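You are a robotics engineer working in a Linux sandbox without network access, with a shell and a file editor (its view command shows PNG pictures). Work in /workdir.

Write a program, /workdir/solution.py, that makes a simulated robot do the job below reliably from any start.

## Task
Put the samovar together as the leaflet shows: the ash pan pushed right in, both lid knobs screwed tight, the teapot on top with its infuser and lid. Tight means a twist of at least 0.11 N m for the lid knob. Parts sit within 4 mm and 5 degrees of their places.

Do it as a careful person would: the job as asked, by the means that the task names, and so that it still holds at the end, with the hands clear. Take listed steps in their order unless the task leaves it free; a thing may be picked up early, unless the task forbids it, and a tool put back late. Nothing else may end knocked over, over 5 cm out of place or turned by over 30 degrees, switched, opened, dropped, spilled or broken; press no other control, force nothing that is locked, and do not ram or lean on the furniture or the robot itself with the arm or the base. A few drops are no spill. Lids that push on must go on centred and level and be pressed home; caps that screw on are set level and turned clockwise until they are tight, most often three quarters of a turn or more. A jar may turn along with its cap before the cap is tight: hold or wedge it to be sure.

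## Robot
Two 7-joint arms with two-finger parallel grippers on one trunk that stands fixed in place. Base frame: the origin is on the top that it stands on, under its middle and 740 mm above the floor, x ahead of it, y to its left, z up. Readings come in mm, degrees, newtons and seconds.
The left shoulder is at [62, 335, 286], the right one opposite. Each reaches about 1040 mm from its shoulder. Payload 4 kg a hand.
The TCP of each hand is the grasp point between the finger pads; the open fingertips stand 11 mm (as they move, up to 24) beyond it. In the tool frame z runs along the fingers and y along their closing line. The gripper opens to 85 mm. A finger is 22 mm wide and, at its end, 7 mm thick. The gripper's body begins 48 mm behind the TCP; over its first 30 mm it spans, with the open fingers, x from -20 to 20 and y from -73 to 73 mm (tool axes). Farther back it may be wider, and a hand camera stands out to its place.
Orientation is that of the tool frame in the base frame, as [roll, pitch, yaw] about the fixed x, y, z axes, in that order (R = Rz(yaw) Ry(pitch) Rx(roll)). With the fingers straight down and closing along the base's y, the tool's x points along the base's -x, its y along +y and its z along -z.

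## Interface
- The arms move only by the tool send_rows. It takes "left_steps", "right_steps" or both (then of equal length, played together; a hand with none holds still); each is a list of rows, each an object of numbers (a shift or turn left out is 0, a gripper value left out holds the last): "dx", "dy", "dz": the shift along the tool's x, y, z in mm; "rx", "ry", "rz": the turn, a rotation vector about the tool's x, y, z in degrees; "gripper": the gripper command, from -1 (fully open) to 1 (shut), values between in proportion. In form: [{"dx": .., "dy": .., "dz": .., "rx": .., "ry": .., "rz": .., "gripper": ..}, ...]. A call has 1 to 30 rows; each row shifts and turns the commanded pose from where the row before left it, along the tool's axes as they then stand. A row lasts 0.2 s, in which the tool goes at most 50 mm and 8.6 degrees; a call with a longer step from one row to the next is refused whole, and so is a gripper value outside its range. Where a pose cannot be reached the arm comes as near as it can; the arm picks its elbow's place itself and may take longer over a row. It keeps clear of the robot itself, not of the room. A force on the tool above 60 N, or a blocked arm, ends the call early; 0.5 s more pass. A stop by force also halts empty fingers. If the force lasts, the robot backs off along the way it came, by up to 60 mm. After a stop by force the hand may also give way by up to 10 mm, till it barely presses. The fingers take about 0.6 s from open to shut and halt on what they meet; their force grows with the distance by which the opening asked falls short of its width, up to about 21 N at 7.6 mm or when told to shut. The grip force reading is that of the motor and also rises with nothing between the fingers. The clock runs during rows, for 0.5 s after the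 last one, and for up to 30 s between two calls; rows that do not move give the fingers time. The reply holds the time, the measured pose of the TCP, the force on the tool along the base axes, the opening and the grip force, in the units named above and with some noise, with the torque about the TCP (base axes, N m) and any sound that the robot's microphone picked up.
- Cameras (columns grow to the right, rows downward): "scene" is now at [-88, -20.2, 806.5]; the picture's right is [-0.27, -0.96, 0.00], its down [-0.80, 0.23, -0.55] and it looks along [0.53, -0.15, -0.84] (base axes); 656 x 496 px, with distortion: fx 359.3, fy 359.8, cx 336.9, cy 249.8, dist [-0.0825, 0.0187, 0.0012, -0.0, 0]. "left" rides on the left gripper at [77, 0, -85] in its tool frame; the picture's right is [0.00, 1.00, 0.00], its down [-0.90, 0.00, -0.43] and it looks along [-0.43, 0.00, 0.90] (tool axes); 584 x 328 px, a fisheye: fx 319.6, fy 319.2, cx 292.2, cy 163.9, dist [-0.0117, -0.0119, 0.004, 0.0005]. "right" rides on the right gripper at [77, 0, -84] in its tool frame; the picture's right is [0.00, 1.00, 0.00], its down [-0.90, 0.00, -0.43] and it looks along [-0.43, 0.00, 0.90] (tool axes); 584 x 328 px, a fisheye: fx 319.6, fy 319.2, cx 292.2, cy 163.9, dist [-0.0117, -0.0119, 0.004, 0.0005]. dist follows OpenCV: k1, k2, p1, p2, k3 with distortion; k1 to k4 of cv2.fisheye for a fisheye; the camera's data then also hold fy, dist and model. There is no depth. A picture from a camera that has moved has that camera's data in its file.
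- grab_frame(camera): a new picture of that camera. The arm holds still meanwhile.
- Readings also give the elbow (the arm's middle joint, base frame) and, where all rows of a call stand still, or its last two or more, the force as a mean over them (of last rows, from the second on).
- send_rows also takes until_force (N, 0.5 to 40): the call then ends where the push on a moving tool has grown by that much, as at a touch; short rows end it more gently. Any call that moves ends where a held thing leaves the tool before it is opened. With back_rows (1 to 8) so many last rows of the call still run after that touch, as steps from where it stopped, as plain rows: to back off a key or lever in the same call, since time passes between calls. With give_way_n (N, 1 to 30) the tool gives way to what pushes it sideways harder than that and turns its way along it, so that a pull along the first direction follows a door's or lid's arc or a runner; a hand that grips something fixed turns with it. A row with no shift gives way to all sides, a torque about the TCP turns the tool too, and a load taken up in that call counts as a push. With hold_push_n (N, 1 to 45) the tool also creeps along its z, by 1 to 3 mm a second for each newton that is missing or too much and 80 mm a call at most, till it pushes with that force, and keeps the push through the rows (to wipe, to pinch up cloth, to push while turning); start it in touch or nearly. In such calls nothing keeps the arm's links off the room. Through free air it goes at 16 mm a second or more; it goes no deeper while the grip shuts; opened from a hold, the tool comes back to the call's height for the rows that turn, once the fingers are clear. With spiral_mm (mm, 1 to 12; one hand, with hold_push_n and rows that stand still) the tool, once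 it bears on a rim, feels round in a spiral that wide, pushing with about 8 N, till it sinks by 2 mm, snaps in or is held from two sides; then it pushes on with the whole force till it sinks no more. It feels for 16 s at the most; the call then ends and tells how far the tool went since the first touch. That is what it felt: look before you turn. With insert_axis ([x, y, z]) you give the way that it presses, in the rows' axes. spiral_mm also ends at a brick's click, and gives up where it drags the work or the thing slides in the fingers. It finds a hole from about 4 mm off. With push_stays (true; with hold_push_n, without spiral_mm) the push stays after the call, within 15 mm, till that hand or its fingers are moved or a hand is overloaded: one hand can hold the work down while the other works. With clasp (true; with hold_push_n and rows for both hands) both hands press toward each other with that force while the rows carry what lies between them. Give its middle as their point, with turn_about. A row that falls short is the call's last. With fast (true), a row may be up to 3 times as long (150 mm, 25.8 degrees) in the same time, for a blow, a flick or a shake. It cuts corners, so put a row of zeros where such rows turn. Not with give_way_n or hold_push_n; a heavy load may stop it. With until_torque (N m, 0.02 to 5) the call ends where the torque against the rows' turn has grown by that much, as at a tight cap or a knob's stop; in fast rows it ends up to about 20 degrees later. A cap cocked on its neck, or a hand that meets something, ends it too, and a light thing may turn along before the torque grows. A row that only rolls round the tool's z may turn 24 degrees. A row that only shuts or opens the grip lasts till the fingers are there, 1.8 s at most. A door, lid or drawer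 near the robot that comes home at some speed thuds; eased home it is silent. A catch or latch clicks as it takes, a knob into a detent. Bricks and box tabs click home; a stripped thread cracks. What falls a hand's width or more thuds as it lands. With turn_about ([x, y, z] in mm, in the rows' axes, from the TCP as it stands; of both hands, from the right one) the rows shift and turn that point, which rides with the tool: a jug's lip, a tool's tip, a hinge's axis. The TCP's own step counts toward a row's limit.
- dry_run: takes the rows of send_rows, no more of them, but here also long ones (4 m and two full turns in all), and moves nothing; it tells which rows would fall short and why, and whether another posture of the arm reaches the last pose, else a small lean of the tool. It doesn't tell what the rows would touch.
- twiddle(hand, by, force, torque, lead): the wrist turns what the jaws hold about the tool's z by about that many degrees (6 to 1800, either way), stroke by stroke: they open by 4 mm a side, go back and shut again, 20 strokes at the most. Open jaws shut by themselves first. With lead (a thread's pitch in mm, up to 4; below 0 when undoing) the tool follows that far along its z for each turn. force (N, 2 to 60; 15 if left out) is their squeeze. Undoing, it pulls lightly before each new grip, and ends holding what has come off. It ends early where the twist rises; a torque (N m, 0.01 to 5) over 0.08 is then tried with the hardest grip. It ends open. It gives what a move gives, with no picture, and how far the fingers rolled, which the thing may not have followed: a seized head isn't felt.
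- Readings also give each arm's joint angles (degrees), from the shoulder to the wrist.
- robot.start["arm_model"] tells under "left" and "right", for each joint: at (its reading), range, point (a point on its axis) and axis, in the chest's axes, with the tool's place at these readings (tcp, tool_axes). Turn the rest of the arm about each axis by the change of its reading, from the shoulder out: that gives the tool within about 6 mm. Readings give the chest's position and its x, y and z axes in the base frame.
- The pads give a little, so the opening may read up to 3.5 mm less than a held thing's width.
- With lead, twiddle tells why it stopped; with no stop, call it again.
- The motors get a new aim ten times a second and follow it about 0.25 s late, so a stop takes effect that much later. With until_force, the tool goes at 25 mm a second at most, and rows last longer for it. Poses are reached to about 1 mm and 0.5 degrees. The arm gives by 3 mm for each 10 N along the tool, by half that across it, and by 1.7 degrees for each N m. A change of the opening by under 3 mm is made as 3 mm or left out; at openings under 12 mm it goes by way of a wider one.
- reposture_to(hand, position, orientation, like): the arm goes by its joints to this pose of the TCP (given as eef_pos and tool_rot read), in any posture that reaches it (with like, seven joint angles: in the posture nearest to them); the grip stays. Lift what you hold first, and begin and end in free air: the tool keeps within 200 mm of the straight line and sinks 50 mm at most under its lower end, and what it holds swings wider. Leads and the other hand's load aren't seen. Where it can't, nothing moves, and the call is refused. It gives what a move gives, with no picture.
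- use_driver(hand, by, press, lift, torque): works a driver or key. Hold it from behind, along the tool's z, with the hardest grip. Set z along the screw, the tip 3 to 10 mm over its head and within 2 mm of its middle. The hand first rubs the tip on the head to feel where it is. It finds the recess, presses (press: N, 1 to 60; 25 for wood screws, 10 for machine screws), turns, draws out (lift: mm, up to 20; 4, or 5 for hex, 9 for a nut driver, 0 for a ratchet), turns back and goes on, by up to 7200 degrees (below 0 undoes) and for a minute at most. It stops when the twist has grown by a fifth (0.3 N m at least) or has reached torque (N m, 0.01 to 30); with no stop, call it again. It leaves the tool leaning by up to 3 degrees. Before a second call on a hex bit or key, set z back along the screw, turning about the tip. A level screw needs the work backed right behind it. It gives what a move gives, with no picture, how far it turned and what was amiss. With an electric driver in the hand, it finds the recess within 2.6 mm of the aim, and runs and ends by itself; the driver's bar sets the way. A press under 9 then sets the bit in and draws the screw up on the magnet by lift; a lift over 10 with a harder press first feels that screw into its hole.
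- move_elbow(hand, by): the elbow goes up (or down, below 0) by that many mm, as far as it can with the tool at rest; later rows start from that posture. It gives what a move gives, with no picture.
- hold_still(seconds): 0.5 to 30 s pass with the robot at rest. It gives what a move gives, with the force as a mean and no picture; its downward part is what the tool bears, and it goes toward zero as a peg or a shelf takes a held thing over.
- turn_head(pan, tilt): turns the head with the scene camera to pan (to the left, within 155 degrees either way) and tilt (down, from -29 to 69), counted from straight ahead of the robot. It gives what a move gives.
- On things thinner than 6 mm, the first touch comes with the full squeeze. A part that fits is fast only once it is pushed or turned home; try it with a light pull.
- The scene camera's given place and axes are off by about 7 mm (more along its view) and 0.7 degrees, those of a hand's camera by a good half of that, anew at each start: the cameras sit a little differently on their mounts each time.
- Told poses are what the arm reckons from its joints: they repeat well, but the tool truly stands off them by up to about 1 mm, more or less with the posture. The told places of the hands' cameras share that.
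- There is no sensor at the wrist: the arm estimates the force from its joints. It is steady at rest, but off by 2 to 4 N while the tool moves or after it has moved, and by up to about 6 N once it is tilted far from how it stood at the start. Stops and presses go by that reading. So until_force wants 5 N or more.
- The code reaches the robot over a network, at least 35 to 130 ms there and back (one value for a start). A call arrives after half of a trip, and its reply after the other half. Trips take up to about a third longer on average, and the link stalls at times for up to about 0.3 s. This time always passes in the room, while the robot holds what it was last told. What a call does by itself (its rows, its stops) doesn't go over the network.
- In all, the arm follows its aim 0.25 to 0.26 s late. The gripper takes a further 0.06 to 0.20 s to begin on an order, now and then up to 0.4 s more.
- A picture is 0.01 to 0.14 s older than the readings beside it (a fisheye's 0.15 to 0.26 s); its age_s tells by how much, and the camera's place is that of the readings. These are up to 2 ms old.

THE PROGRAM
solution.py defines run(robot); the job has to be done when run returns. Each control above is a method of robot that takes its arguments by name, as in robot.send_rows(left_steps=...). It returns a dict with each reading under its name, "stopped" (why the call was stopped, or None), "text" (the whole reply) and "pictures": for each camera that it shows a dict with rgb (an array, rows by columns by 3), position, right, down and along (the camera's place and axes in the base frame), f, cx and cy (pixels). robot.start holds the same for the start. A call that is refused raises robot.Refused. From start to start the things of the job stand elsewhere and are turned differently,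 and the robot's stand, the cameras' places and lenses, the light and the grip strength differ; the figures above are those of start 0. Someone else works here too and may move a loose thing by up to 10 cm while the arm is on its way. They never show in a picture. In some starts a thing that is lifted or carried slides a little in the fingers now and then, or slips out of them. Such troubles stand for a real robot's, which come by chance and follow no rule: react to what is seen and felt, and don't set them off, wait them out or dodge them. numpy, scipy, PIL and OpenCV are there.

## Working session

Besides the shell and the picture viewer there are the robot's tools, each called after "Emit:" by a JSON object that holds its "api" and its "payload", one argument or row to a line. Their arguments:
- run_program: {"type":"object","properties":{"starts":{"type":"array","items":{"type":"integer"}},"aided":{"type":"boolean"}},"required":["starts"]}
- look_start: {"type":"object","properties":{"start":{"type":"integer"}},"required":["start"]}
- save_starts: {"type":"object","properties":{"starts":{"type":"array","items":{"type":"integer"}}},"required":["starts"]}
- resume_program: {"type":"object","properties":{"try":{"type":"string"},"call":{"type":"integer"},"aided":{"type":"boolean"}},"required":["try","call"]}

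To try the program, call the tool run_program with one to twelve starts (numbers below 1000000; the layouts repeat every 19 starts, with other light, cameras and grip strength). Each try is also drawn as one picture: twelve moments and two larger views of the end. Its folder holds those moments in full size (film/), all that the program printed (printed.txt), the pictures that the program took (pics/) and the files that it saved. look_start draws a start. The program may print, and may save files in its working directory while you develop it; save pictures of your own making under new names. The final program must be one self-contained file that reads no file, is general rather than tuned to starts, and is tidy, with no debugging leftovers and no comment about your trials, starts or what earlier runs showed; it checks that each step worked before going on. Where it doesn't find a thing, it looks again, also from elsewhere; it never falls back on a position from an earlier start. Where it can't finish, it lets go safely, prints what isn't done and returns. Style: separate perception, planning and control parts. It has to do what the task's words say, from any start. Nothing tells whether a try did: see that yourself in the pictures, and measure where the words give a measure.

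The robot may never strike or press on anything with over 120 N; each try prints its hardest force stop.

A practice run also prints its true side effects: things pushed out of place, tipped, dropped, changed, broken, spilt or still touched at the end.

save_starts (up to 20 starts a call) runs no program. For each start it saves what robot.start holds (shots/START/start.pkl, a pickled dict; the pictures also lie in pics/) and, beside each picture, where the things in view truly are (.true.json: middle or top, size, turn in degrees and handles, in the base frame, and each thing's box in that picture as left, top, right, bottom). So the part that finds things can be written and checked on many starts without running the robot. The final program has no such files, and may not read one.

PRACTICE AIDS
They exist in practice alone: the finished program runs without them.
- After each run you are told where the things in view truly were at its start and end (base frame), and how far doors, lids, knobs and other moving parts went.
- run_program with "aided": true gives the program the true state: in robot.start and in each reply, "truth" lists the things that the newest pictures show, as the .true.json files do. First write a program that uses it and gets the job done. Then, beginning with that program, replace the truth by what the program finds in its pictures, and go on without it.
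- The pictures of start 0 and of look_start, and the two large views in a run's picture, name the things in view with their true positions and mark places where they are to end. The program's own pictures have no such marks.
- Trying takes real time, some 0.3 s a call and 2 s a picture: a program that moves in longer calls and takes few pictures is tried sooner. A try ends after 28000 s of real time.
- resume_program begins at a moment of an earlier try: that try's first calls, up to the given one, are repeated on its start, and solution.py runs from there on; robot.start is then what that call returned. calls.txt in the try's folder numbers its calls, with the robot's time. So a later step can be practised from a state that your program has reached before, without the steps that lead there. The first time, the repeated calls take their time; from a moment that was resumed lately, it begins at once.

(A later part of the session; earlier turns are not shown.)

```bash
cd /workdir; cat src/g_plan.py
```

```text
from d_body import *  # DEV

# ======================================================================================
# Planning
# ======================================================================================

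HOVER = 75.0  # how far back from a grip the hand looks at the part
STANDOFF = 25.0  # how far ahead of its seat a part is held for the last look
LIFT = 70.0
EASY = 42.0, 52.0  # the risk up to which a transfer is good enough, and one of the pan
REGRIP = 15.0  # the risk of putting a part down and taking it anew
JOINT_WEIGHTS = np.array([1.0, 1.0, 0.8, 1.0, 0.7, 0.7, 0.5])


@dataclass
class Stance:
    """A tool pose at which something is done, with the postures on the way there and away again."""
    T: np.ndarray
    path: np.ndarray
    cost: float
    brace: "Stance" = None  # of the other hand, if that has to hold the boiler meanwhile
    on_boiler: np.ndarray = None  # the tool in the boiler's frame, if it holds the boiler

    @property
    def q(self):
        return self.path[0]


@dataclass
class Transfer:
    name: str
    hand: str
    grip: Grip
    pick: Stance
    place: Stance
    seated: bool
    cost: float

    @property
    def risk(self):
        return self.cost - lean_cost(self.grip.lean)


def other(hand):
    return HANDS[1 - HANDS.index(hand)]


def cheapest(stances):
    """The hand that has the better stance."""
    return min((hand for hand in HANDS if stances[hand]), key=lambda hand: stances[hand].cost)


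def way_in(seat, boiler):
    """The offsets from its final pose through which a part comes; without a seat it is put down from above."""
    if seat is None:
        return np.array([LIFT * Z, 0 * Z])
    back = -boiler[:3, :3] @ seat.way
    if back[2] > 0.5:
        return np.array([back * (seat.depth + STANDOFF), 0 * Z])
    return np.array([back * (seat.depth + 10) + 60 * Z, back * (seat.depth + 10), 0 * Z])


def grips_for(kind, seat):
    """The grips that may serve, the best first. A knob is screwed on from straight above."""
    return sorted((grip for grip in GRIPS[kind] if not (seat and kind == "knob" and grip.lean)), key=lambda g: g.cost)


def steps_along(offsets, step=12.0):
    return np.vstack([np.linspace(a, b, int(np.linalg.norm(b - a) / step) + 2) for a, b in zip(offsets, offsets[1:])])


def load_balls(kind, held):
    """Balls that stand for a part whose pose in the tool's frame is held."""
    return np.c_[apply(held, SHAPES[kind].skin), np.zeros(len(SHAPES[kind].skin))]


def laden_balls(name, grip):
    return np.vstack([hand_balls(grip.width), load_balls(kind_of(name), inverse(grip.T))])


def yaws_for(kind, rest):
    return [0] if REPEATS[kind] == ROUND and rest[1] % 180 == 0 else range(0, 360, 30)


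def swept_room(world, tools, balls, offsets=np.zeros((1, 3)), back=(0.0,)):
    """For each tool pose, the least gap while it goes through the offsets and back along its own axis."""
    centres = np.einsum("nij,kj->nki", tools[:, :3, :3], balls[:, :3]) + tools[:, None, :3, 3]
    shifts = offsets[None] - np.array(back)[None, :, None] * tools[:, None, :3, 2]
    return world.room(centres[:, None] + shifts[:, :, None], balls[:, 3], 12.0).min(1)


class Planner:
    """Chooses grips, postures and ways, always for one arm with the other one parked."""

    def __init__(self, arms):
        self.arms, self.parks = arms, {}
        self.shunned = {hand: np.empty((0, 7)) for hand in HANDS}  # postures that the arms failed to get to
        self.random = np.random.default_rng(0)

    def room(self, world, hand, q, balls=np.empty((0, 4)), beside=None):
        """For each posture, the least gap from the links and the tool's balls to the room and the robot."""
        arm = self.arms[hand]
        links, T = arm.link_balls(q)
        tool = np.einsum("nij,kj->nki", T[:, :3, :3], balls[:, :3]) + T[:, None, :3, 3]
        centres, radii = np.concatenate([links, tool], 1), np.r_[arm.LINKS[:, 3], balls[:, 3]]
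        d = world.room(centres[:, 4:], radii[4:])
        coarse = np.flatnonzero((radii > 20) | (np.arange(len(radii)) % 6 == 0))
        centres, radii = centres[:, coarse], radii[coarse]
        beside = np.atleast_2d(self.parks[other(hand)] if beside is None else beside)
        fixed = np.vstack([self.arms[other(hand)].balls(each, 85.0) for each in beside])
        fixed = fixed[fixed[:, 3] > 10]
        apart = cdist(centres.reshape(-1, 3), fixed[:, :3]).reshape(len(links), len(radii), -1)
        d = np.minimum(d, (apart - radii[:, None] - fixed[:, 3]).min((1, 2)) - 10)
        own = np.linalg.norm(centres[:, 15:, None] - centres[:, None, :8], axis=-1)
        return np.minimum(d, (own - radii[15:, None] - radii[:8]).min((1, 2)))

    def strain(self, hand, q, near):
        """What a posture costs for being near the joints' ends, twisted, or far from the one before."""
        twist = 0.06 * (np.abs(q[:, 2]) + np.abs(q[:, 4])) + 0.4 * np.maximum(0, np.abs(q[:, 2]) - 45)
        shunned = 40 * (cdist(q, self.shunned[hand], "chebyshev") < 20).sum(1)
        return np.maximum(0, 22 - self.arms[hand].slack(q)) + twist + shunned + 0.08 * np.linalg.norm((q - near) * JOINT_WEIGHTS, axis=1)

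    def stance(self, world, hand, tools, tracks, costs, near, balls, beside=None):
        """The best of these tool poses. From the posture found, the arm can follow that pose's track."""
        arm, rough = self.arms[hand], []
        for T, track, cost in zip(tools, tracks, costs):
            q = arm.postures(track[0])
            if len(q) and arm.reaches(np.array(track)).all():
                rough.append((cost + self.strain(hand, q, near).min(), cost, T, track, q))
        best = None
        for bound, cost, T, track, q in sorted(rough, key=lambda item: item[0]):
            if best and best.cost < bound + 3:
                break
            path, good = [], np.ones(len(q), bool)
            for waypoint in track:
                q, done = arm.refine(q, waypoint, 7)
                good &= done & (arm.slack(q) > 5)
                path.append(q)
            if good.any():
                path = np.array(path)[:, good]
                room = self.room(world, hand, path.reshape(-1, 7), balls, beside).reshape(len(track), -1).min(0)
                total = np.mean([self.strain(hand, q, near) for q in path], 0) + 0.5 * (40 - room) + 1e3 * (room < 6)
                i = total.argmin()
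                if total[i] < 1e3 and (best is None or cost + total[i] < best.cost):
                    best = Stance(T, path[:, i], cost + total[i])
        return best

    def grip_stance(self, world, hand, name, poses, grip, near, way=None):
        """How to take a part at one of these poses or, given its way in, how to bring it there and let go."""
        tools = poses @ grip.T
        keep = (tools[:, 2, 2] < 0.05) & self.arms[hand].reaches(tools)
        without, there = world.changed(**{name: None}), world.changed(**{name: poses[0]})
        carried = steps_along(np.array([LIFT * Z, 0 * Z]) if way is None else way)
        room = np.full(len(tools), np.inf)
        for scene, opening, how in ((without, grip.width, {}), (there, grip.spread, {}),
                                    (there, grip.spread, dict(back=np.linspace(8, HOVER, 6))),
                                    (without, grip.width, dict(offsets=carried))):
            if not keep.any():
                return None
            room[keep] = np.minimum(room[keep], swept_room(scene, tools[keep], hand_balls(opening), **how))
            keep &= room > 1.0
        tools, backs = tools[keep], -HOVER * tools[keep, :3, 2]
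        tracks = [[moved(T, offset) for offset in ([back, 0 * Z, LIFT * Z] if way is None else [*way, back])]
                  for T, back in zip(tools, backs)]
        costs = 3 * np.maximum(0, 4 - room[keep]) + 0.6 * np.maximum(0, np.degrees(np.arccos(-0.999 * tools[:, 2, 2])) - 45)
        return self.stance(without, hand, tools, tracks, costs, near, np.empty((0, 4)))

    def rim_stance(self, world, hand, angles, course, near, beside=None):
        """How to take the boiler by its rim, at one of these angles, and go with it through a course of poses."""
        grips, back = [(turn(Z, angle) @ grip.T, grip.cost) for angle in angles for grip in RIM], shift(z=-HOVER)
        tracks = [[course[0] @ T @ back, *(course @ T), course[-1] @ T @ back] for T, _ in grips]
        stance = self.stance(world.changed(boiler=None), hand, [track[1] for track in tracks], tracks,
                             [cost for _, cost in grips], near, hand_balls(RIM[0].spread), beside)
        if stance:
            stance.on_boiler = inverse(course[0]) @ stance.T
        return stance

    def placing(self, world, hand, name, goal, seat, grip, near):
        """How to bring a part to its goal. The pan goes in so stiffly that the other hand has to hold the boiler."""
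        boiler, helper = world.things["boiler"], other(hand)
        stance = self.grip_stance(world, hand, name, alike(kind_of(name), goal), grip, near, way_in(seat, boiler))
        if stance and seat and name == "pan":
            stance.brace = self.rim_stance(world.changed(pan=None), helper, [0], [boiler], self.parks[helper], stance.path)
            if not stance.brace:
                return None
            stance.cost += stance.brace.cost / 2
        return stance

    def transfer(self, world, name, goal, seat, postures, picks, barred, grips=None):
        """The best way to carry a part to a goal in one grip.

        For each hand and grip, picks keeps how the part is taken, and barred whether the goal is out of reach.
        """
        kind, best = kind_of(name), None
        for grip, hand in itertools.product(grips or grips_for(kind, seat), HANDS):
            if best and best.cost < grip.cost + 12:
                break
            if (hand, grip) in barred:
                continue
            if (hand, grip) not in picks:
                picks[hand, grip] = self.grip_stance(world, hand, name, alike(kind, world.things[name]), grip, postures[hand])
            pick = picks[hand, grip]
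            if not pick or (best and best.cost < grip.cost + pick.cost + 6):
                continue
            place = self.placing(world, hand, name, goal, seat, grip, pick.path[-1])
            if not place:
                barred.add((hand, grip))
                continue
            parked = np.abs(postures[other(hand)] - self.parks[other(hand)]).max() < 10
            cost = grip.cost + pick.cost + place.cost + (0 if parked else 6)
            if best is None or cost < best.cost:
                best = Transfer(name, hand, grip, pick, place, seat is not None, cost)
        return best

    def free_spots(self, world, name, keep_off=()):
        """Clear places on the table to put a part down at, the handiest first."""
        grid = np.mgrid[100:800:25, -600:600:25, 0:1].reshape(3, -1).T.astype(float)
        radius = SHAPES[kind_of(name)].radius
        room = world.changed(**{name: None}).room(grid[:, None, None] + [[[0, 0, 200.0]]], 0.0, 200.0)[:, 0]
        for each, T in world.things.items():
            if each != name:
                room = np.minimum(room, cdist(grid[:, :2], apply(T, SHAPES[kind_of(each)].skin)[:, :2]).min(1))
        if len(keep_off):
            room = np.minimum(room, cdist(grid[:, :2], keep_off[:, :2]).min(1))
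        room = np.minimum(room, world.inside_table(grid)) - radius
        reach = cdist(grid[:, :2], [arm.shoulder[:2] for arm in self.arms.values()])
        cost = (np.maximum(0, 110 - room) + 0.3 * np.abs(reach - 480).min(1) + 0.3 * np.maximum(0, reach - 620).max(1)
                + 0.08 * np.linalg.norm(grid - world.middle(name), axis=1) + 1e3 * ((room < 25) | (reach.min(1) < 220)))
        spots = []
        while cost.min() < 1e3 and len(spots) < 5:
            spots.append(grid[cost.argmin()])
            cost[np.linalg.norm(grid - spots[-1], axis=1) < 120] = np.inf
        return spots

    def seat_is_free(self, world, seat, limit=np.inf):
        """Whether a part can come to its seat in some grip, at no more than that cost."""
        kind, goal, way = kind_of(seat.name), world.goal(seat), way_in(seat, world.things["boiler"])
        loose = world.changed(**dict.fromkeys([seat.name, "boiler", *world.fitted]))
        if swept_room(loose, goal[None], load_balls(kind, np.eye(4)), steps_along(way))[0] < 5:
            return False
        for grip, hand in itertools.product(grips_for(kind, seat), HANDS):
            place = grip.cost + 12 < limit and self.placing(world, hand, seat.name, goal, seat, grip, self.parks[hand])
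            if place and grip.cost + place.cost < limit:
                return True
        return False

    def shunt(self, world, seat, postures, limit):
        """How to slide the bare boiler towards a pose in which the seat is free: the hand, its stance and the course."""
        boiler, others, skin = world.things["boiler"], world.changed(boiler=None), SHAPES["boiler"].skin
        shifts = [0 * X] + [r * rotation(Z, a) @ X for r in (40, 80) for a in range(0, 360, 45)]
        moves = itertools.product(shifts, (0, 25, -25, 50, -50, 75, -75, 100, -100, 130, -130))
        for v, angle in sorted(moves, key=lambda move: np.linalg.norm(move[0]) + 1.2 * abs(move[1]))[1:]:
            course = np.array([moved(boiler @ turn(Z, s * angle), s * v) for s in np.linspace(0, 1, 9)])
            points = np.array([apply(T, skin) for T in course])
            room = others.room(points, 0.0, table=False)
            if (room < min(room[0] - 1, 18)).any() or world.inside_table(course[-1, :3, 3]) < 130:
                continue
            if self.seat_is_free(world.changed(boiler=course[-1]), seat, limit):
                course = course[:min(9, 1 + 400 // max(abs(angle), 1))]
                stances = {hand: self.rim_stance(world, hand, range(0, 360, 45), course[[0, len(course) // 2, -1]], postures[hand])
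                           for hand in HANDS}
                if any(stances.values()):
                    hand = cheapest(stances)
                    return hand, stances[hand], course
        return None

    def put_downs(self, world, name, rest, postures, picks, keep_off=()):
        """Yields ways to put a part down on a free place so that it rests as asked."""
        kind = kind_of(name)
        for spot in self.free_spots(world, name, keep_off):
            goals = [resting(kind, rest, *spot[:2], yaw) for yaw in yaws_for(kind, rest)]
            found = [self.transfer(world, name, goal, None, postures, picks, set()) for goal in goals]
            yield from sorted(filter(None, found), key=lambda t: t.cost)

    def has_routes(self, world, plan, start):
        """Whether the arm can get to a transfer's part, and on with it."""
        name, hand, grip = plan.name, plan.hand, plan.grip
        return (self.route(world, hand, start, plan.pick.q, hand_balls(grip.spread)) is not None and
                self.route(world.changed(**{name: None}), hand, plan.pick.path[-1], plan.place.q, laden_balls(name, grip)) is not None)

    def series(self, world, seat, postures, rests, barred):
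        """The first of the safest series of transfers that ends on the seat, and the risk of that series.

        On its way the part may be put down to rest in the given ways, from the last of them to the first.
        """
        name, picks = seat.name, {}
        best, risk = self.transfer(world, name, world.goal(seat), seat, postures, picks, barred), np.inf
        if best and self.has_routes(world, best, postures[best.hand]):
            risk = best.risk
        for i, rest in enumerate(rests):
            firsts = itertools.islice(self.put_downs(world, name, rest, postures, picks), 24)
            while risk > EASY[kind_of(name) == "pan"] + REGRIP * (i + 1) and (first := next(firsts, None)):
                if first.risk + REGRIP < risk:
                    there = world.changed(**{name: first.place.T @ inverse(first.grip.T)})
                    total = max(first.risk, self.series(there, seat, self.parks, rests[:min(i, 1)], barred)[1]) + REGRIP
                    if total < risk and self.has_routes(world, first, postures[first.hand]):
                        best, risk = first, total
        return best if risk < np.inf else None, risk

    def next_transfer(self, world, seat, postures):
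        """Straight to the seat if that can be done well, else to a place on the table that brings the part closer."""
        if not self.seat_is_free(world, seat):
            return None
        kind, tilt = kind_of(seat.name), angle_between(world.things[seat.name][:3, 2], Z)
        rests = [rest for rest in RESTS[kind] if angle_between(resting(kind, rest)[:3, 2], Z) < tilt + 20]
        return self.series(world, seat, postures, rests, set())[0]

    def make_way(self, world, seat, postures):
        """How to put a loose part aside that hinders this one; None if there is no such part."""
        name, goal = seat.name, world.goal(seat)
        track = np.vstack([goal[:3, 3] + steps_along(way_in(seat, world.things["boiler"]) * 2), world.middle(name)])
        apart = {each: cdist([world.middle(each)], track).min() for each in world.things
                 if kind_of(each) in GRIPS and each not in (name, *world.fitted)}
        near = sorted((each for each in apart if apart[each] < 170), key=apart.get)
        for group in [[each] for each in near] + [near] * (len(near) > 1):
            if self.next_transfer(world.changed(**dict.fromkeys(group)), seat, postures):
                for each, rest in ((each, rest) for each in group for rest in RESTS[kind_of(each)]):
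                    for plan in self.put_downs(world, each, rest, postures, {}, track):
                        return plan
        return None

    def pluck(self, world, seat, postures):
        """How to bring a part that no proper grip gets at to a free place, held anyhow."""
        name, picks = seat.name, {}
        T, middle = world.things[name], world.middle(name)
        foot = [*middle[:2], apply(T, SHAPES[kind_of(name)].hull)[:, 2].min()]
        for spot in self.free_spots(world, name):
            plan = self.transfer(world, name, moved(T, spot - foot), None, postures, picks, set(), rough_grips(kind_of(name), T))
            if plan and self.has_routes(world, plan, postures[plan.hand]):
                return plan
        return None

    def set_down(self, world, name, hand, grip, start):
        """How to put the part in the hand down on a free place, upright if that is easily done."""
        kind, spots, best = kind_of(name), self.free_spots(world, name), None
        for rest, spot in itertools.product(RESTS[kind], spots):
            goals = [alike(kind, resting(kind, rest, *spot[:2], yaw)) for yaw in yaws_for(kind, rest)]
            found = [self.grip_stance(world, hand, name, poses, grip, start, way_in(None, None)) for poses in goals]
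            stance = min(filter(None, [best, *found]), key=lambda each: each.cost, default=None)
            if stance is not best and self.route(world.changed(**{name: None}), hand, start, stance.q, laden_balls(name, grip)) is not None:
                best = stance
            if best and best.cost < 35:
                break
        return best

    def view(self, world, hand, point, distance, near, closer=0.0):
        """A stance from which the hand's camera sees a point, and from which the hand can come that much closer."""
        aims = [(0, 0)] + list(itertools.product(range(0, 360, 45), (20, 40)))
        tools, costs = [], []
        for yaw, lean in aims:
            T = pose(point, rotation(Z, yaw)) @ turn(Y, 180 + lean) @ shift(z=-distance)
            if world.room(np.linspace(T[:3, 3], point, 20)[None, :-4], 0.0)[0] > 5:
                tools += [T @ turn(Z, roll) for roll in range(0, 360, 45)]
                costs += [lean] * 8
        tracks = [[T, T @ shift(z=closer)] for T in tools]
        return self.stance(world, hand, tools, tracks, costs, near, hand_balls(85.0))

    def route(self, world, hand, start, goal, balls, beside=None):
        """Postures to go through from start to goal, or None."""
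        arm, ends = self.arms[hand], np.array([start, goal])
        at_ends = self.room(world, hand, ends, balls, beside)

        def clear(q, margin):
            allowed = (at_ends - 2 + 0.7 * cdist(q, ends, "chebyshev")).min(1)
            return self.room(world, hand, q, balls, beside) >= np.minimum(allowed, margin)

        raised = [arm.refine(q, moved(arm.tool_pose(q), height * Z), 12) for q in ends for height in (60, 130, 220)]
        anchors = np.vstack([ends, *(q[done] for q, done in raised), self.parks.get(hand, start)])
        for margin, count, spread in ((28, 60, 15), (22, 200, 30), (12, 300, 50)):
            a, b = anchors[self.random.integers(len(anchors), size=(2, count))]
            more = np.vstack([anchors[2:], a + (b - a) * self.random.random((count, 1)) + self.random.normal(0, spread, (count, 7))])
            more = more[(arm.slack(more) > 8) & (arm.forward(more)[2][:, 2, 2] < 0)]
            nodes = np.vstack([ends, more[clear(more, margin)] if len(more) else more])
            lengths, checked = cdist(nodes * JOINT_WEIGHTS, nodes * JOINT_WEIGHTS) + 12, set()
            for _ in range(150):
                before = dijkstra(lengths, indices=1, return_predecessors=True)[1]
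                path = [0]
                while path[-1] >= 0 and path[-1] != 1:
                    path.append(before[path[-1]])
                if path[-1] < 0:
                    break
                for i, j in set(zip(path, path[1:])) - checked:
                    if not clear(np.linspace(nodes[i], nodes[j], int(lengths[i, j] / 2)), margin).all():
                        lengths[i, j] = lengths[j, i] = 0
                        break
                    checked.add((i, j))
                else:
                    return nodes[path[1:]]
        return None

    def choose_parks(self, world, postures):
        """For each arm, a posture with the hand high, close to the shoulder and away from the samovar."""
        self.parks = dict(postures)
        for hand, arm in self.arms.items():
            q = np.array([(q1, 14, 0, 66, 0, 100, np.clip(postures[hand][6], -90, 90)) for q1 in range(-120, 121, 10)], float)
            tool = arm.forward(q)[2][:, :3, 3]
            away = np.minimum(np.linalg.norm((tool - world.middle("boiler"))[:, :2], axis=1), 480)
            room = world.room(arm.link_balls(q)[0][:, 4:], 120.0)
            self.parks[hand] = q[np.argmax(away + np.minimum(np.abs(tool[:, 1]), 450) + 0.2 * tool[:, 0] + 10 * room)]
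```

```bash
cd /workdir; sed -n 1,330p src/i_job.py
```

```text
from h_control import *  # DEV

# ======================================================================================
# The job
# ======================================================================================

TIGHT = 0.16  # N m
TOLERANCE = 3.2, 3.6  # how far a part may seem to sit from its place, in mm and degrees
SLACK = 2.5  # how much sooner or later than expected a part may bear on its seat
PATIENCE = 16  # steps that are spent on one part at most
ABOVE_ALL = 360.0  # a height at which the tool clears everything on the table
POKES = [(0.0, 0.0)] + [(r * np.cos(a), r * np.sin(a)) for r in (1.3, 2.6) for a in np.radians([0, 180, 60, 240, 120, 300])]


@dataclass
class Load:
    """A part in the fingers. Its poses are in the tool's frame."""
    name: str
    grip: Grip
    taken: np.ndarray  # as it lay when the fingers shut
    held: np.ndarray  # as it lies now


def require(stopped):
    if stopped:
        raise Trouble(stopped)


def succeeds(step, *arguments):
    """Runs a step and tells whether it went through. The arithmetic can fail on a picture that shows too little."""
    try:
        step(*arguments)
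    except (Trouble, ArithmeticError, LookupError, ValueError) as trouble:
        if not isinstance(trouble, Trouble): import traceback, sys; traceback.print_exc(file=sys.stdout)  # DEV
        print(f"Trouble: {trouble}")
        return False
    return True


class Job:
    def __init__(self, robot):
        self.rig, self.watcher = Rig(robot), Watcher()
        self.planner = Planner(self.rig.arms)
        self.hand, self.load = "left", None  # the working hand and what it holds
        self.at_rim = None  # the hand whose fingers are at the boiler's rim
        self.way_out = []  # tool poses through which the working hand gets back to free air
        self.done = set()  # the parts that were found to sit as they should

    @property
    def world(self):
        return self.watcher.world

    @property
    def undone(self):
        return [seat.name for seat in SEATS if seat.name not in self.done]

    # Getting about

    def park(self, hand):
        rig, q = self.rig, self.planner.parks[hand]
        if gap(rig.tool(hand), rig.arms[hand].tool_pose(q))[0] > 30:
            if "boiler" in self.watcher.lost and rig.tool(hand)[2, 3] < ABOVE_ALL:
                rig.feel(hand, moved(rig.aims[hand], (ABOVE_ALL - rig.tool(hand)[2, 3]) * Z), force=12)
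            self.travel(q, hand)

    def make_room_for(self, hand):
        """Parks the other arm; this one too if it is in the way."""
        if not succeeds(self.park, other(hand)):
            self.park(hand)
            self.park(other(hand))

    def park_both(self):
        self.make_room_for(self.hand)
        self.park(self.hand)

    def use(self, hand):
        self.make_room_for(hand)
        self.hand = hand

    def surroundings(self, hand):
        """The world without the part in the hand, and the balls of the hand with that part."""
        balls = hand_balls(self.rig.opening(hand))
        if not self.load or hand != self.hand:
            return self.world, balls
        return self.world.changed(**{self.load.name: None}), np.vstack([balls, load_balls(kind_of(self.load.name), self.load.held)])

    def travel(self, q, hand=None):
        rig, hand = self.rig, hand or self.hand
        world, balls = self.surroundings(hand)
        path = self.planner.route(world, hand, rig.posture(hand), q, balls, rig.posture(other(hand)))
        try:
            if path is None:
                raise Trouble(f"the {hand} arm finds no free way")
            for end in path:
                start = rig.posture(hand)
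                for waypoint in np.linspace(start, end, int(np.abs(end - start).max() / 70) + 2)[1:]:
                    require(rig.swing_to(hand, waypoint))
        except Trouble:
            self.planner.shunned[hand] = np.vstack([self.planner.shunned[hand], q])
            raise

    def roll_to(self, angle):
        """Turns the last joint to that angle, or as far towards it as there is room."""
        rig, hand = self.rig, self.hand
        world, balls = self.surroundings(hand)
        q = np.linspace(rig.posture(hand), np.append(rig.posture(hand)[:6], angle), 40)
        room = self.planner.room(world, hand, q, balls, rig.posture(other(hand)))
        free = q[np.minimum.accumulate(room) > min(room[0] - 2, 8)]
        if abs(free[-1, 6] - q[0, 6]) > 5:
            require(rig.roll_to(hand, free[-1, 6]))

    def back_out(self):
        while self.way_out:
            self.rig.line(self.hand, self.way_out.pop())

    # Looking

    def look(self, camera=None):
        if self.load:
            self.world.things[self.load.name] = self.rig.tool(self.hand) @ self.load.held
        camera = camera or self.hand
        return self.watcher.picture(camera, self.rig.frame(camera), self.rig.bodies())

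    def look_at(self, point, distance=300.0):
        """Takes a picture of a point with the empty hand that gets there best; None if there is no such hand."""
        views = {hand: not (self.load and hand == self.hand) and self.planner.view(self.world, hand, point, distance, q)
                 for hand, q in self.rig.postures().items()}
        if not any(views.values()):
            return None
        hand = cheapest(views)
        self.make_room_for(hand)
        self.travel(views[hand].q, hand)
        return self.look(hand)

    def watch_samovar(self, hand, focus):
        """Measures the samovar with a hand's camera, again if it seems to be on the move."""
        for _ in range(3):
            before, picture = self.world.things["boiler"], self.look(hand)
            if self.load and hand == self.hand:
                self.check_load(picture)
            self.watcher.follow_samovar(picture, focus)
            if gap(before, self.world.things["boiler"])[0] < 4:
                break
            self.rig.call("hold_still", seconds=1.0)

    def find_samovar(self):
        """Finds the samovar after it has moved, first from afar and then from above."""
        self.park_both()
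        from_afar = self.watcher.sight_samovar(self.look("scene"))
        picture = self.look_at(self.world.top(), 200.0)
        if not (self.watcher.sight_samovar(picture) if picture else from_afar):
            raise Trouble("the samovar is nowhere to be seen")
        self.watcher.lost.discard("boiler")

    def get_bearings(self):
        """Finds the table, the wall and the boiler before the arms go anywhere."""
        rig, watcher = self.rig, self.watcher
        pictures = [self.look(camera) for camera in ("scene", *HANDS)]
        watcher.read_room(pictures)
        for angle in (70, -70, 0):
            if "boiler" in self.world.things and watcher.drawings > 4.5:
                break
            for hand in HANDS:
                rig.line(hand, moved(rig.aims[hand], 45 * Z))
                rig.roll_to(hand, angle)
            pictures += [self.look(camera) for camera in (*HANDS, "scene")]
            watcher.read_room(pictures)
        if "boiler" not in self.world.things:
            raise Trouble("the boiler is nowhere to be seen")
        return pictures

    def calibrate(self, hand):
        """Views the boiler from two heights and two sides, and returns the pictures."""
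        rig, point = self.rig, apply(self.world.things["boiler"], (0, 0, 180))
        view = self.planner.view(self.world, hand, point, 170.0, rig.posture(hand), 100.0)
        if not view:
            return []
        self.use(hand)
        self.travel(view.q)
        side = 1 if view.q[6] > 0 else -1
        self.roll_to(side * max(70, abs(view.q[6])))
        pictures = [self.look()]
        self.watcher.sight_boiler(pictures[0])
        self.roll_to(rig.posture(hand)[6] - 170 * side)
        pictures.append(self.look())
        self.watcher.sight_boiler(pictures[1])
        self.way_out = [rig.aims[hand]]
        require(rig.line(hand, rig.aims[hand] @ shift(z=100)))
        pictures.append(self.look())
        self.roll_to(rig.posture(hand)[6] + 170 * side)
        pictures.append(self.look())
        self.way_out = [rig.aims[hand] @ shift(z=-60)]
        self.back_out()
        self.watcher.calibrate_hand(pictures)
        return pictures

    def survey(self):
        self.watcher = watcher = Watcher()
        pictures = self.get_bearings()
        self.planner.choose_parks(self.world, self.rig.postures())
        close = []
        for hand in HANDS:
            close += self.calibrate(hand)
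        self.use(other(self.hand))
        pictures.append(self.look("scene"))
        watcher.world = self.world.changed(lid=None)
        heads = [picture for picture in pictures if picture.camera == "scene"]
        watcher.calibrate_head(heads)
        watcher.read_room(heads + close)
        watcher.review(heads[-1])
        for picture in close[0::4] + close[1::4]:
            watcher.review(picture)
        watcher.calibrate_head(heads)
        watcher.review(heads[-1])
        if watcher.drawings < 8:
            picture = self.look_at(self.world.middle("leaflet"), 330.0)
            watcher.read_room(heads + close + [picture] * bool(picture))
        self.planner.choose_parks(self.world, self.rig.postures())

    def search(self, name, looks):
        """Looks at the likeliest places that have not been searched, till the thing is found."""
        for _ in range(looks):
            spot = self.watcher.spot_to_search(name) if name in self.watcher.missing() else None
            if spot is None:
                break
            picture = self.look_at(spot)
            if picture:
                self.watcher.review(picture)
            self.watcher.give_up_on(spot)

    # Handling

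    def grip_pose(self, plan):
        """The tool's pose for the planned grip on the part as it now lies."""
        name, grip = plan.name, plan.grip
        if name in self.watcher.lost:
            raise Trouble(f"the {name} has gone")
        T = nearest_alike(kind_of(name), self.world.things[name], plan.pick.T @ inverse(grip.T)) @ grip.T
        distance, angle = gap(T, plan.pick.T)
        if distance > 20 or angle > 15 or swept_room(self.world, T[None], hand_balls(grip.spread))[0] < 0:
            raise Trouble(f"the {name} lies otherwise than planned")
        return T

    def grasp(self, plan):
        rig, watcher, hand, name, grip = self.rig, self.watcher, plan.hand, plan.name, plan.grip
        self.use(hand)
        rig.open_to(hand, grip.spread)
        self.travel(plan.pick.q)
        pictures = [self.look()]
        watcher.review(pictures[0])
        T = self.grip_pose(plan)
        self.way_out = [T @ shift(z=-HOVER)]
        require(rig.line(hand, T @ shift(z=-50)) or rig.feel(hand, T @ shift(z=-28)))
        pictures.append(self.look())
        watcher.measure(pictures, name)
        T = self.grip_pose(plan)
        require(rig.line(hand, T @ shift(z=-20)) or rig.feel(hand, T))
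        rig.open_to(hand, 0)
        if abs(rig.opening(hand) - grip.width) > grip.give:
            rig.open_to(hand, grip.spread)
            watcher.lose(name)
            raise Trouble(f"the fingers missed the {name}")
        off = inverse(rig.tool(hand)) @ T
        held = shift(off[0, 3], 0, off[2, 3]) @ turn(Y, rotvec(off[:3, :3])[1]) @ inverse(grip.T)
        self.load, self.way_out = Load(name, grip, held, held), []
        self.world.fitted.discard(name)

    def take(self, plan):
        rig, hand = self.rig, plan.hand
        height = max(LIFT, SEAT_OF[plan.name].depth + 10) if plan.name in self.world.fitted else LIFT
        self.grasp(plan)
        self.way_out = [moved(rig.aims[hand], height * Z)]
        require(rig.line(hand, moved(rig.aims[hand], 15 * Z), 5) or rig.line(hand, self.way_out[0]))
        self.way_out = []

    def check_load(self, picture):
        """Finds out whether the part is still in the fingers, and how it lies there."""
        load, tool = self.load, self.rig.tool(self.hand)
        if self.rig.opening(self.hand) < 5:
            raise Trouble(f"the {load.name} slipped out")
        if not load.grip.blind:
            held = self.watcher.in_fingers(picture, load.name, tool, load.held)
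            load.held = held if max(gap(held, load.taken)) > 2 else load.taken
            self.world.things[load.name] = tool @ load.held

    def tool_for(self, goal):
        """The tool's pose, near its present one, that brings the part in the fingers to a goal."""
        load = self.load
        return nearest_alike(kind_of(load.name), goal, self.rig.tool(self.hand) @ load.held) @ inverse(load.held)

    def let_go(self):
        """Opens the fingers and backs off; returns two pictures of the part."""
        rig, hand, load = self.rig, self.hand, self.load
        self.world.things[load.name] = rig.tool(hand) @ load.held
        self.load, self.way_out = None, [rig.tool(hand) @ shift(z=-HOVER)]
        rig.open_to(hand, load.grip.spread)
        require(rig.line(hand, rig.aims[hand] @ shift(z=-28), 10))
        pictures = [self.look()]
        self.back_out()
        return pictures + [self.look()]

    def put_down(self, stance):
        """Sets the part in the fingers down on the table."""
        rig, hand, load = self.rig, self.hand, self.load
        goal = stance.T @ inverse(load.grip.T)
        self.travel(stance.q)
        self.check_load(self.look())
        T = self.tool_for(goal)
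        self.way_out = [moved(T, LIFT * Z)]
        require(rig.line(hand, moved(T, 10 * Z)))
        rig.feel(hand, moved(T, -6 * Z), 1.5, 6, 10)
        pictures = self.let_go()
        self.world.things[load.name] = pose([*self.world.things[load.name][:2, 3], goal[2, 3]], goal[:3, :3])
        self.watcher.fallen.add(kind_of(load.name))
        self.watcher.measure(pictures, load.name)

    def aim_at(self, seat):
        """Looks at the part in the fingers and at its seat; returns the tool's pose that seats it."""
        mouth = seat.place - np.multiply(seat.way, seat.depth * (seat.way[2] < 0))
        self.watch_samovar(self.hand, apply(self.world.things["boiler"], mouth))
        return self.tool_for(self.world.goal(seat))

    def insert(self, seat, T):
        """Feels the part into its seat, trying a little aside when it bears too soon."""
        rig, hand = self.rig, self.hand
        for dx, dy in POKES:
            aim = moved(T, (dx, dy, 0))
            stages = [(seat.depth + 3, 4)] + [(seat.depth - 6, 1.5), (4, 4.5)] * (seat.depth > 15) + [(seat.thread - 6, 1.5)]
            any(rig.feel(hand, moved(aim, height * Z), step, 6, seat.thread + SLACK - height) for height, step in stages)
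            short = rig.tool(hand)[2, 3] - T[2, 3] - seat.thread
```

```bash
cd /workdir; sed -n 331,620p src/i_job.py
```

```text
            if abs(short) < SLACK:
                return
            require(rig.line(hand, moved(rig.aims[hand], max(3, seat.depth + 3 - seat.thread - short) * Z), 10))
            if short < 0:
                break
        self.done.discard(seat.on)
        raise Trouble(f"the {seat.name} does not find its seat")

    def screw_on(self, seat, least=0.0):
        """Screws the knob tight, which takes that many degrees at least."""
        rig, hand, rolled, stopped = self.rig, self.hand, 0.0, None
        while not stopped and rolled < 3000:
            stopped = rig.twiddle(hand, by=1200, torque=TIGHT, lead=1.0, force=20)
            rolled += max(rig.reading["fingers rolled"], 30)
        if "torque asked for" not in (stopped or ""):
            raise Trouble(f"the knob does not get tight: {stopped}")
        if rolled < least:
            rig.twiddle(hand, by=-rolled - 200, lead=-1.0, force=40)
            rig.open_to(hand, 0)
            self.back_out()
            raise Trouble("the knob binds")
        self.straighten_lid(seat)

    def straighten_lid(self, seat):
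        """Turns back the lid that has come along with a knob, by shutting the fingers where that knob belongs."""
        rig, hand, world = self.rig, self.hand, self.world
        boiler, tool = world.things["boiler"], rig.tool(hand)
        around = unit(np.cross(Z, boiler[:3, :3] @ seat.place))
        roll = (heading(tool[:3, 1]) - heading(around)) % 180 - 180 * (rig.posture(hand)[6] * rig.arms[hand].clockwise > 0)
        T = moved(tool @ turn(Z, roll), (apply(boiler, seat.place) - tool[:3, 3]) * (1, 1, 0))
        rig.open_to(hand, self.load.grip.spread)
        require(rig.line(hand, moved(T, around)))
        rig.open_to(hand, 0)
        rig.line(hand, T)
        world.things.update({name: boiler @ PLACES[name] for name in world.fitted if kind_of(name) in ("lid", "knob")})

    def hold_rim(self, hand, stance):
        rig = self.rig
        rig.open_to(hand, RIM[0].spread)
        self.travel(stance.q, hand)
        self.watch_samovar(hand, stance.T[:3, 3])
        T = self.world.things["boiler"] @ stance.on_boiler
        if gap(T, stance.T)[0] > 20:
            raise Trouble("the samovar stands elsewhere")
        self.at_rim = hand
        require(rig.line(hand, T @ shift(z=-45)) or rig.feel(hand, T))
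        rig.open_to(hand, 0)
        if abs(rig.opening(hand) - RIM[0].width) > 4:
            raise Trouble("the fingers missed the boiler's rim")

    def release_rim(self):
        hand, self.at_rim = self.at_rim, None
        if hand:
            self.rig.open_to(hand, RIM[0].spread)
            self.rig.line(hand, self.rig.aims[hand] @ shift(z=-HOVER))

    def shunt(self, hand, stance, course):
        """Slides the boiler over the table by its rim."""
        self.use(hand)
        self.hold_rim(hand, stance)
        start = self.world.things["boiler"]
        any(self.rig.line(hand, start @ inverse(course[0]) @ T @ stance.on_boiler, 4, until_force=20) for T in course[1:])
        self.world.things["boiler"] = upright(self.rig.tool(hand) @ inverse(stance.on_boiler), 0.0)
        self.release_rim()
        self.watcher.lose("boiler")

    def enter_slot(self, seat, T):
        """Feels the pan's nose into the slot, trying higher and lower when it bears on the front."""
        rig, hand, way = self.rig, self.hand, self.world.goal(seat)[:3, 1]
        for lift in (0.5, 4, 8, -3, 12):
            require(rig.line(hand, moved(T, lift * Z - (seat.depth + 4) * way), 5))
            rig.line(hand, moved(T, lift * Z - (seat.depth - 9) * way), 1.5, until_force=5)
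            depth = seat.depth - (T - rig.tool(hand))[:3, 3] @ way
            if depth > 3.2:
                return
            require(rig.line(hand, moved(rig.aims[hand], -6 * way), 5))
        raise Trouble("the pan does not find its slot")

    def push_pan(self, seat, T):
        """Pushes the pan towards the tool pose T till it stops."""
        rig, hand, way = self.rig, self.hand, self.world.goal(seat)[:3, 1]
        rim = rig.tool(self.at_rim)
        stages = [(45, 2.5, 30), (25, 4, 15), (6, 4, 12), (-25, 1.5, 8)]
        stages = [stage for stage in stages if (T - rig.aims[hand])[:3, 3] @ way > stage[0] + 5]
        for i, (short, step, force) in enumerate(stages):
            home = moved(T, (rig.tool(self.at_rim) - rim)[:3, 3] @ way * way)
            if rig.line(hand, moved(home, -short * way), step, until_force=force if i else 26):
                break
        self.world.things["boiler"] = moved(self.world.things["boiler"], (rig.tool(self.at_rim) - rim)[:3, 3] @ way * way)
        rig.line(hand, rig.tool(hand))
        if (self.tool_for(self.world.goal(seat)) - rig.tool(hand))[:3, 3] @ way > TOLERANCE[0]:
            raise Trouble("the pan sticks")

    def fit_pan(self, stance, seat):
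        """Pushes the pan into its slot while the other hand holds the boiler."""
        rig, hand = self.rig, self.hand
        self.hold_rim(other(hand), stance.brace)
        self.way_out.append(moved(self.tool_for(self.world.goal(seat)), -(seat.depth + 10) * self.world.goal(seat)[:3, 1]))
        require(rig.line(hand, self.way_out[-1], 10))
        T = self.aim_at(seat)
        self.enter_slot(seat, T)
        self.push_pan(seat, T)

    def lower_in(self, T, seat):
        """Lowers a part on to its seat; a knob is screwed tight there."""
        rig, hand = self.rig, self.hand
        if seat.thread:
            if angle_between(T[:3, 2], -Z) > 3:
                raise Trouble("the knob has tilted in the fingers")
            require(rig.line(hand, moved(T, (seat.depth + 15) * Z)))
            self.roll_to(-150 * rig.arms[hand].clockwise)
            T = self.tool_for(self.world.goal(seat))
        require(rig.feel(hand, moved(T, (seat.depth + 6) * Z)))
        self.insert(seat, self.aim_at(seat))
        if seat.thread:
            self.screw_on(seat, 500)

    def fit_in(self, stance, seat):
        self.travel(stance.q)
        self.way_out = [self.rig.aims[self.hand]]
        T = self.aim_at(seat)
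        if gap(T, stance.T)[0] > 40:
            raise Trouble("the samovar stands elsewhere")
        if seat.name == "pan":
            self.fit_pan(stance, seat)
        else:
            self.lower_in(T, seat)
        self.confirm(seat, self.let_go())

    def drive_home(self, seat):
        """Takes hold of the pan or a knob where it sits, and pushes or screws it on."""
        plan = self.planner.transfer(self.world, seat.name, self.world.goal(seat), seat, self.rig.postures(), {}, set())
        if not plan:
            raise Trouble(f"the {seat.name} is out of reach")
        self.grasp(plan)
        if seat.thread:
            self.screw_on(seat)
        else:
            self.hold_rim(other(plan.hand), plan.place.brace)
            self.push_pan(seat, moved(self.rig.aims[plan.hand], -self.world.offset(seat)[1, 3] * self.world.goal(seat)[:3, 1]))
        self.confirm(seat, self.let_go())

    def sits_right(self, seat, pictures):
        """Measures a part at its seat, and tells whether it and the part that carries it are in their places."""
        self.world.fitted.discard(seat.name)
        try:
            self.watcher.follow_samovar(pictures[-1], self.world.goal(seat)[:3, 3])
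        finally:
            self.world.fitted.add(seat.name)
        self.watcher.measure(pictures, seat.name)
        seats = [seat, SEAT_OF["lid"]] if seat.thread else [seat]
        return all(np.less(gap(self.world.offset(each), np.eye(4)), TOLERANCE).all() for each in seats)

    def confirm(self, seat, pictures):
        self.release_rim()
        if not self.sits_right(seat, pictures):
            raise Trouble(f"the {seat.name} does not sit right")
        self.done.add(seat.name)

    def note_drop(self):
        """Notes that the part has left the fingers: into its seat, or else to somewhere on the table."""
        name, world, self.load = self.load.name, self.world, None
        seat, place = SEAT_OF[name], world.things[name][:2, 3]
        miss = np.linalg.norm(world.goal(seat)[:2, 3] - place) if seat.on in world.samovar() else np.inf
        if miss < 130:
            self.done.discard(seat.on)
        if miss < 15:
            world.things[name] = upright(world.things[name], seat.place[2])
            world.fitted.add(name)
        else:
            world.things[name] = resting(kind_of(name), (0, 0), *place)
            self.watcher.lose(name)

    def recover(self):
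        """Gets the hands back to free air and empties them."""
        rig, hand, load = self.rig, self.hand, self.load
        if load:
            self.world.things[load.name] = rig.tool(hand) @ load.held
            if self.world.is_fast(SEAT_OF[load.name]):
                self.world.fitted.add(load.name)
                self.let_go()
            elif rig.opening(hand) < 5:
                self.note_drop()
        self.back_out()
        self.release_rim()
        if "boiler" in self.watcher.lost:
            self.find_samovar()
        if self.load:
            self.use(hand)
            load.grip = replace(load.grip, T=inverse(load.held))
            stance = self.planner.set_down(self.world, load.name, hand, load.grip, rig.posture(hand))
            if not stance:
                raise Trouble(f"there is no place to put the {load.name} down")
            self.put_down(stance)

    def locate(self, name):
        """Makes sure that it is known where the things on the table lie, this part above all."""
        watcher = self.watcher
        watcher.review(self.look("scene"))
        for each in watcher.missing():
            self.search(each, 12 if each == name else 2)
        if name in watcher.missing():
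            watcher.lose(name)
            raise Trouble(f"the {name} is nowhere to be seen")

    def look_twice_at(self, point):
        """Takes two close pictures of a point from different sides."""
        picture = self.look_at(point, 100.0)
        if not picture:
            raise Trouble("no camera gets close enough")
        self.hand = picture.camera
        angle = self.rig.posture(self.hand)[6]
        self.roll_to(angle - np.copysign(110, angle))
        return [picture, self.look()]

    def bring(self, seat):
        """Brings a part to its seat, or makes that easier."""
        question, well_seen = (self.world, seat, self.rig.postures()), self.watcher.grain[seat.name] < 0.8
        if seat.name == "pan" and not self.planner.seat_is_free(self.world, seat, 88) and (shunt := self.planner.shunt(*question, 72)):
            self.shunt(*shunt)
        elif plan := self.planner.next_transfer(*question) or self.planner.make_way(*question) or (well_seen and self.planner.pluck(*question)):
            self.take(plan)
            if plan.seated:
                self.fit_in(plan.place, seat)
            else:
                self.put_down(plan.place)
        else:
            for picture in self.look_twice_at(self.world.middle(seat.name)):
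                self.watcher.review(picture)
            raise Trouble(f"there is no way to bring the {seat.name} to its seat")

    def advance(self, seat):
        """Does one step towards getting a part on its seat."""
        name = seat.name
        if name in self.world.fitted:
            right = self.sits_right(seat, self.look_twice_at(apply(self.world.things[name], GRIPS[kind_of(name)][0].T[:3, 3])))
            if self.world.is_fast(seat):
                self.drive_home(seat)
            elif right:
                self.done.add(name)
        if name not in self.done:
            self.locate(name)
            self.bring(seat)

    def assemble(self):
        tries = Counter()
        if any(succeeds(self.survey) for _ in range(3)):
            while self.undone and tries[self.undone[0]] < PATIENCE:
                tries[self.undone[0]] += 1
                if succeeds(self.recover):
                    succeeds(self.advance, SEAT_OF[self.undone[0]])

    def lay_off(self):
        """Lowers the part in the fingers on to whatever is under it, and lets go."""
        rig, hand = self.rig, self.hand
        rig.feel(hand, moved(rig.aims[hand], -rig.tool(hand)[2, 3] * Z), force=6)
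        self.let_go()

    def retire(self):
        """Empties the hands and gets them clear."""
        if not succeeds(self.recover) and self.load:
            succeeds(self.lay_off)
        if self.planner.parks:
            succeeds(self.park_both)


def run(robot):
    job = Job(robot)
    job.assemble()
    job.retire()
    print("Not done: " + ", ".join(job.undone) if job.undone else "The samovar is assembled.")
```

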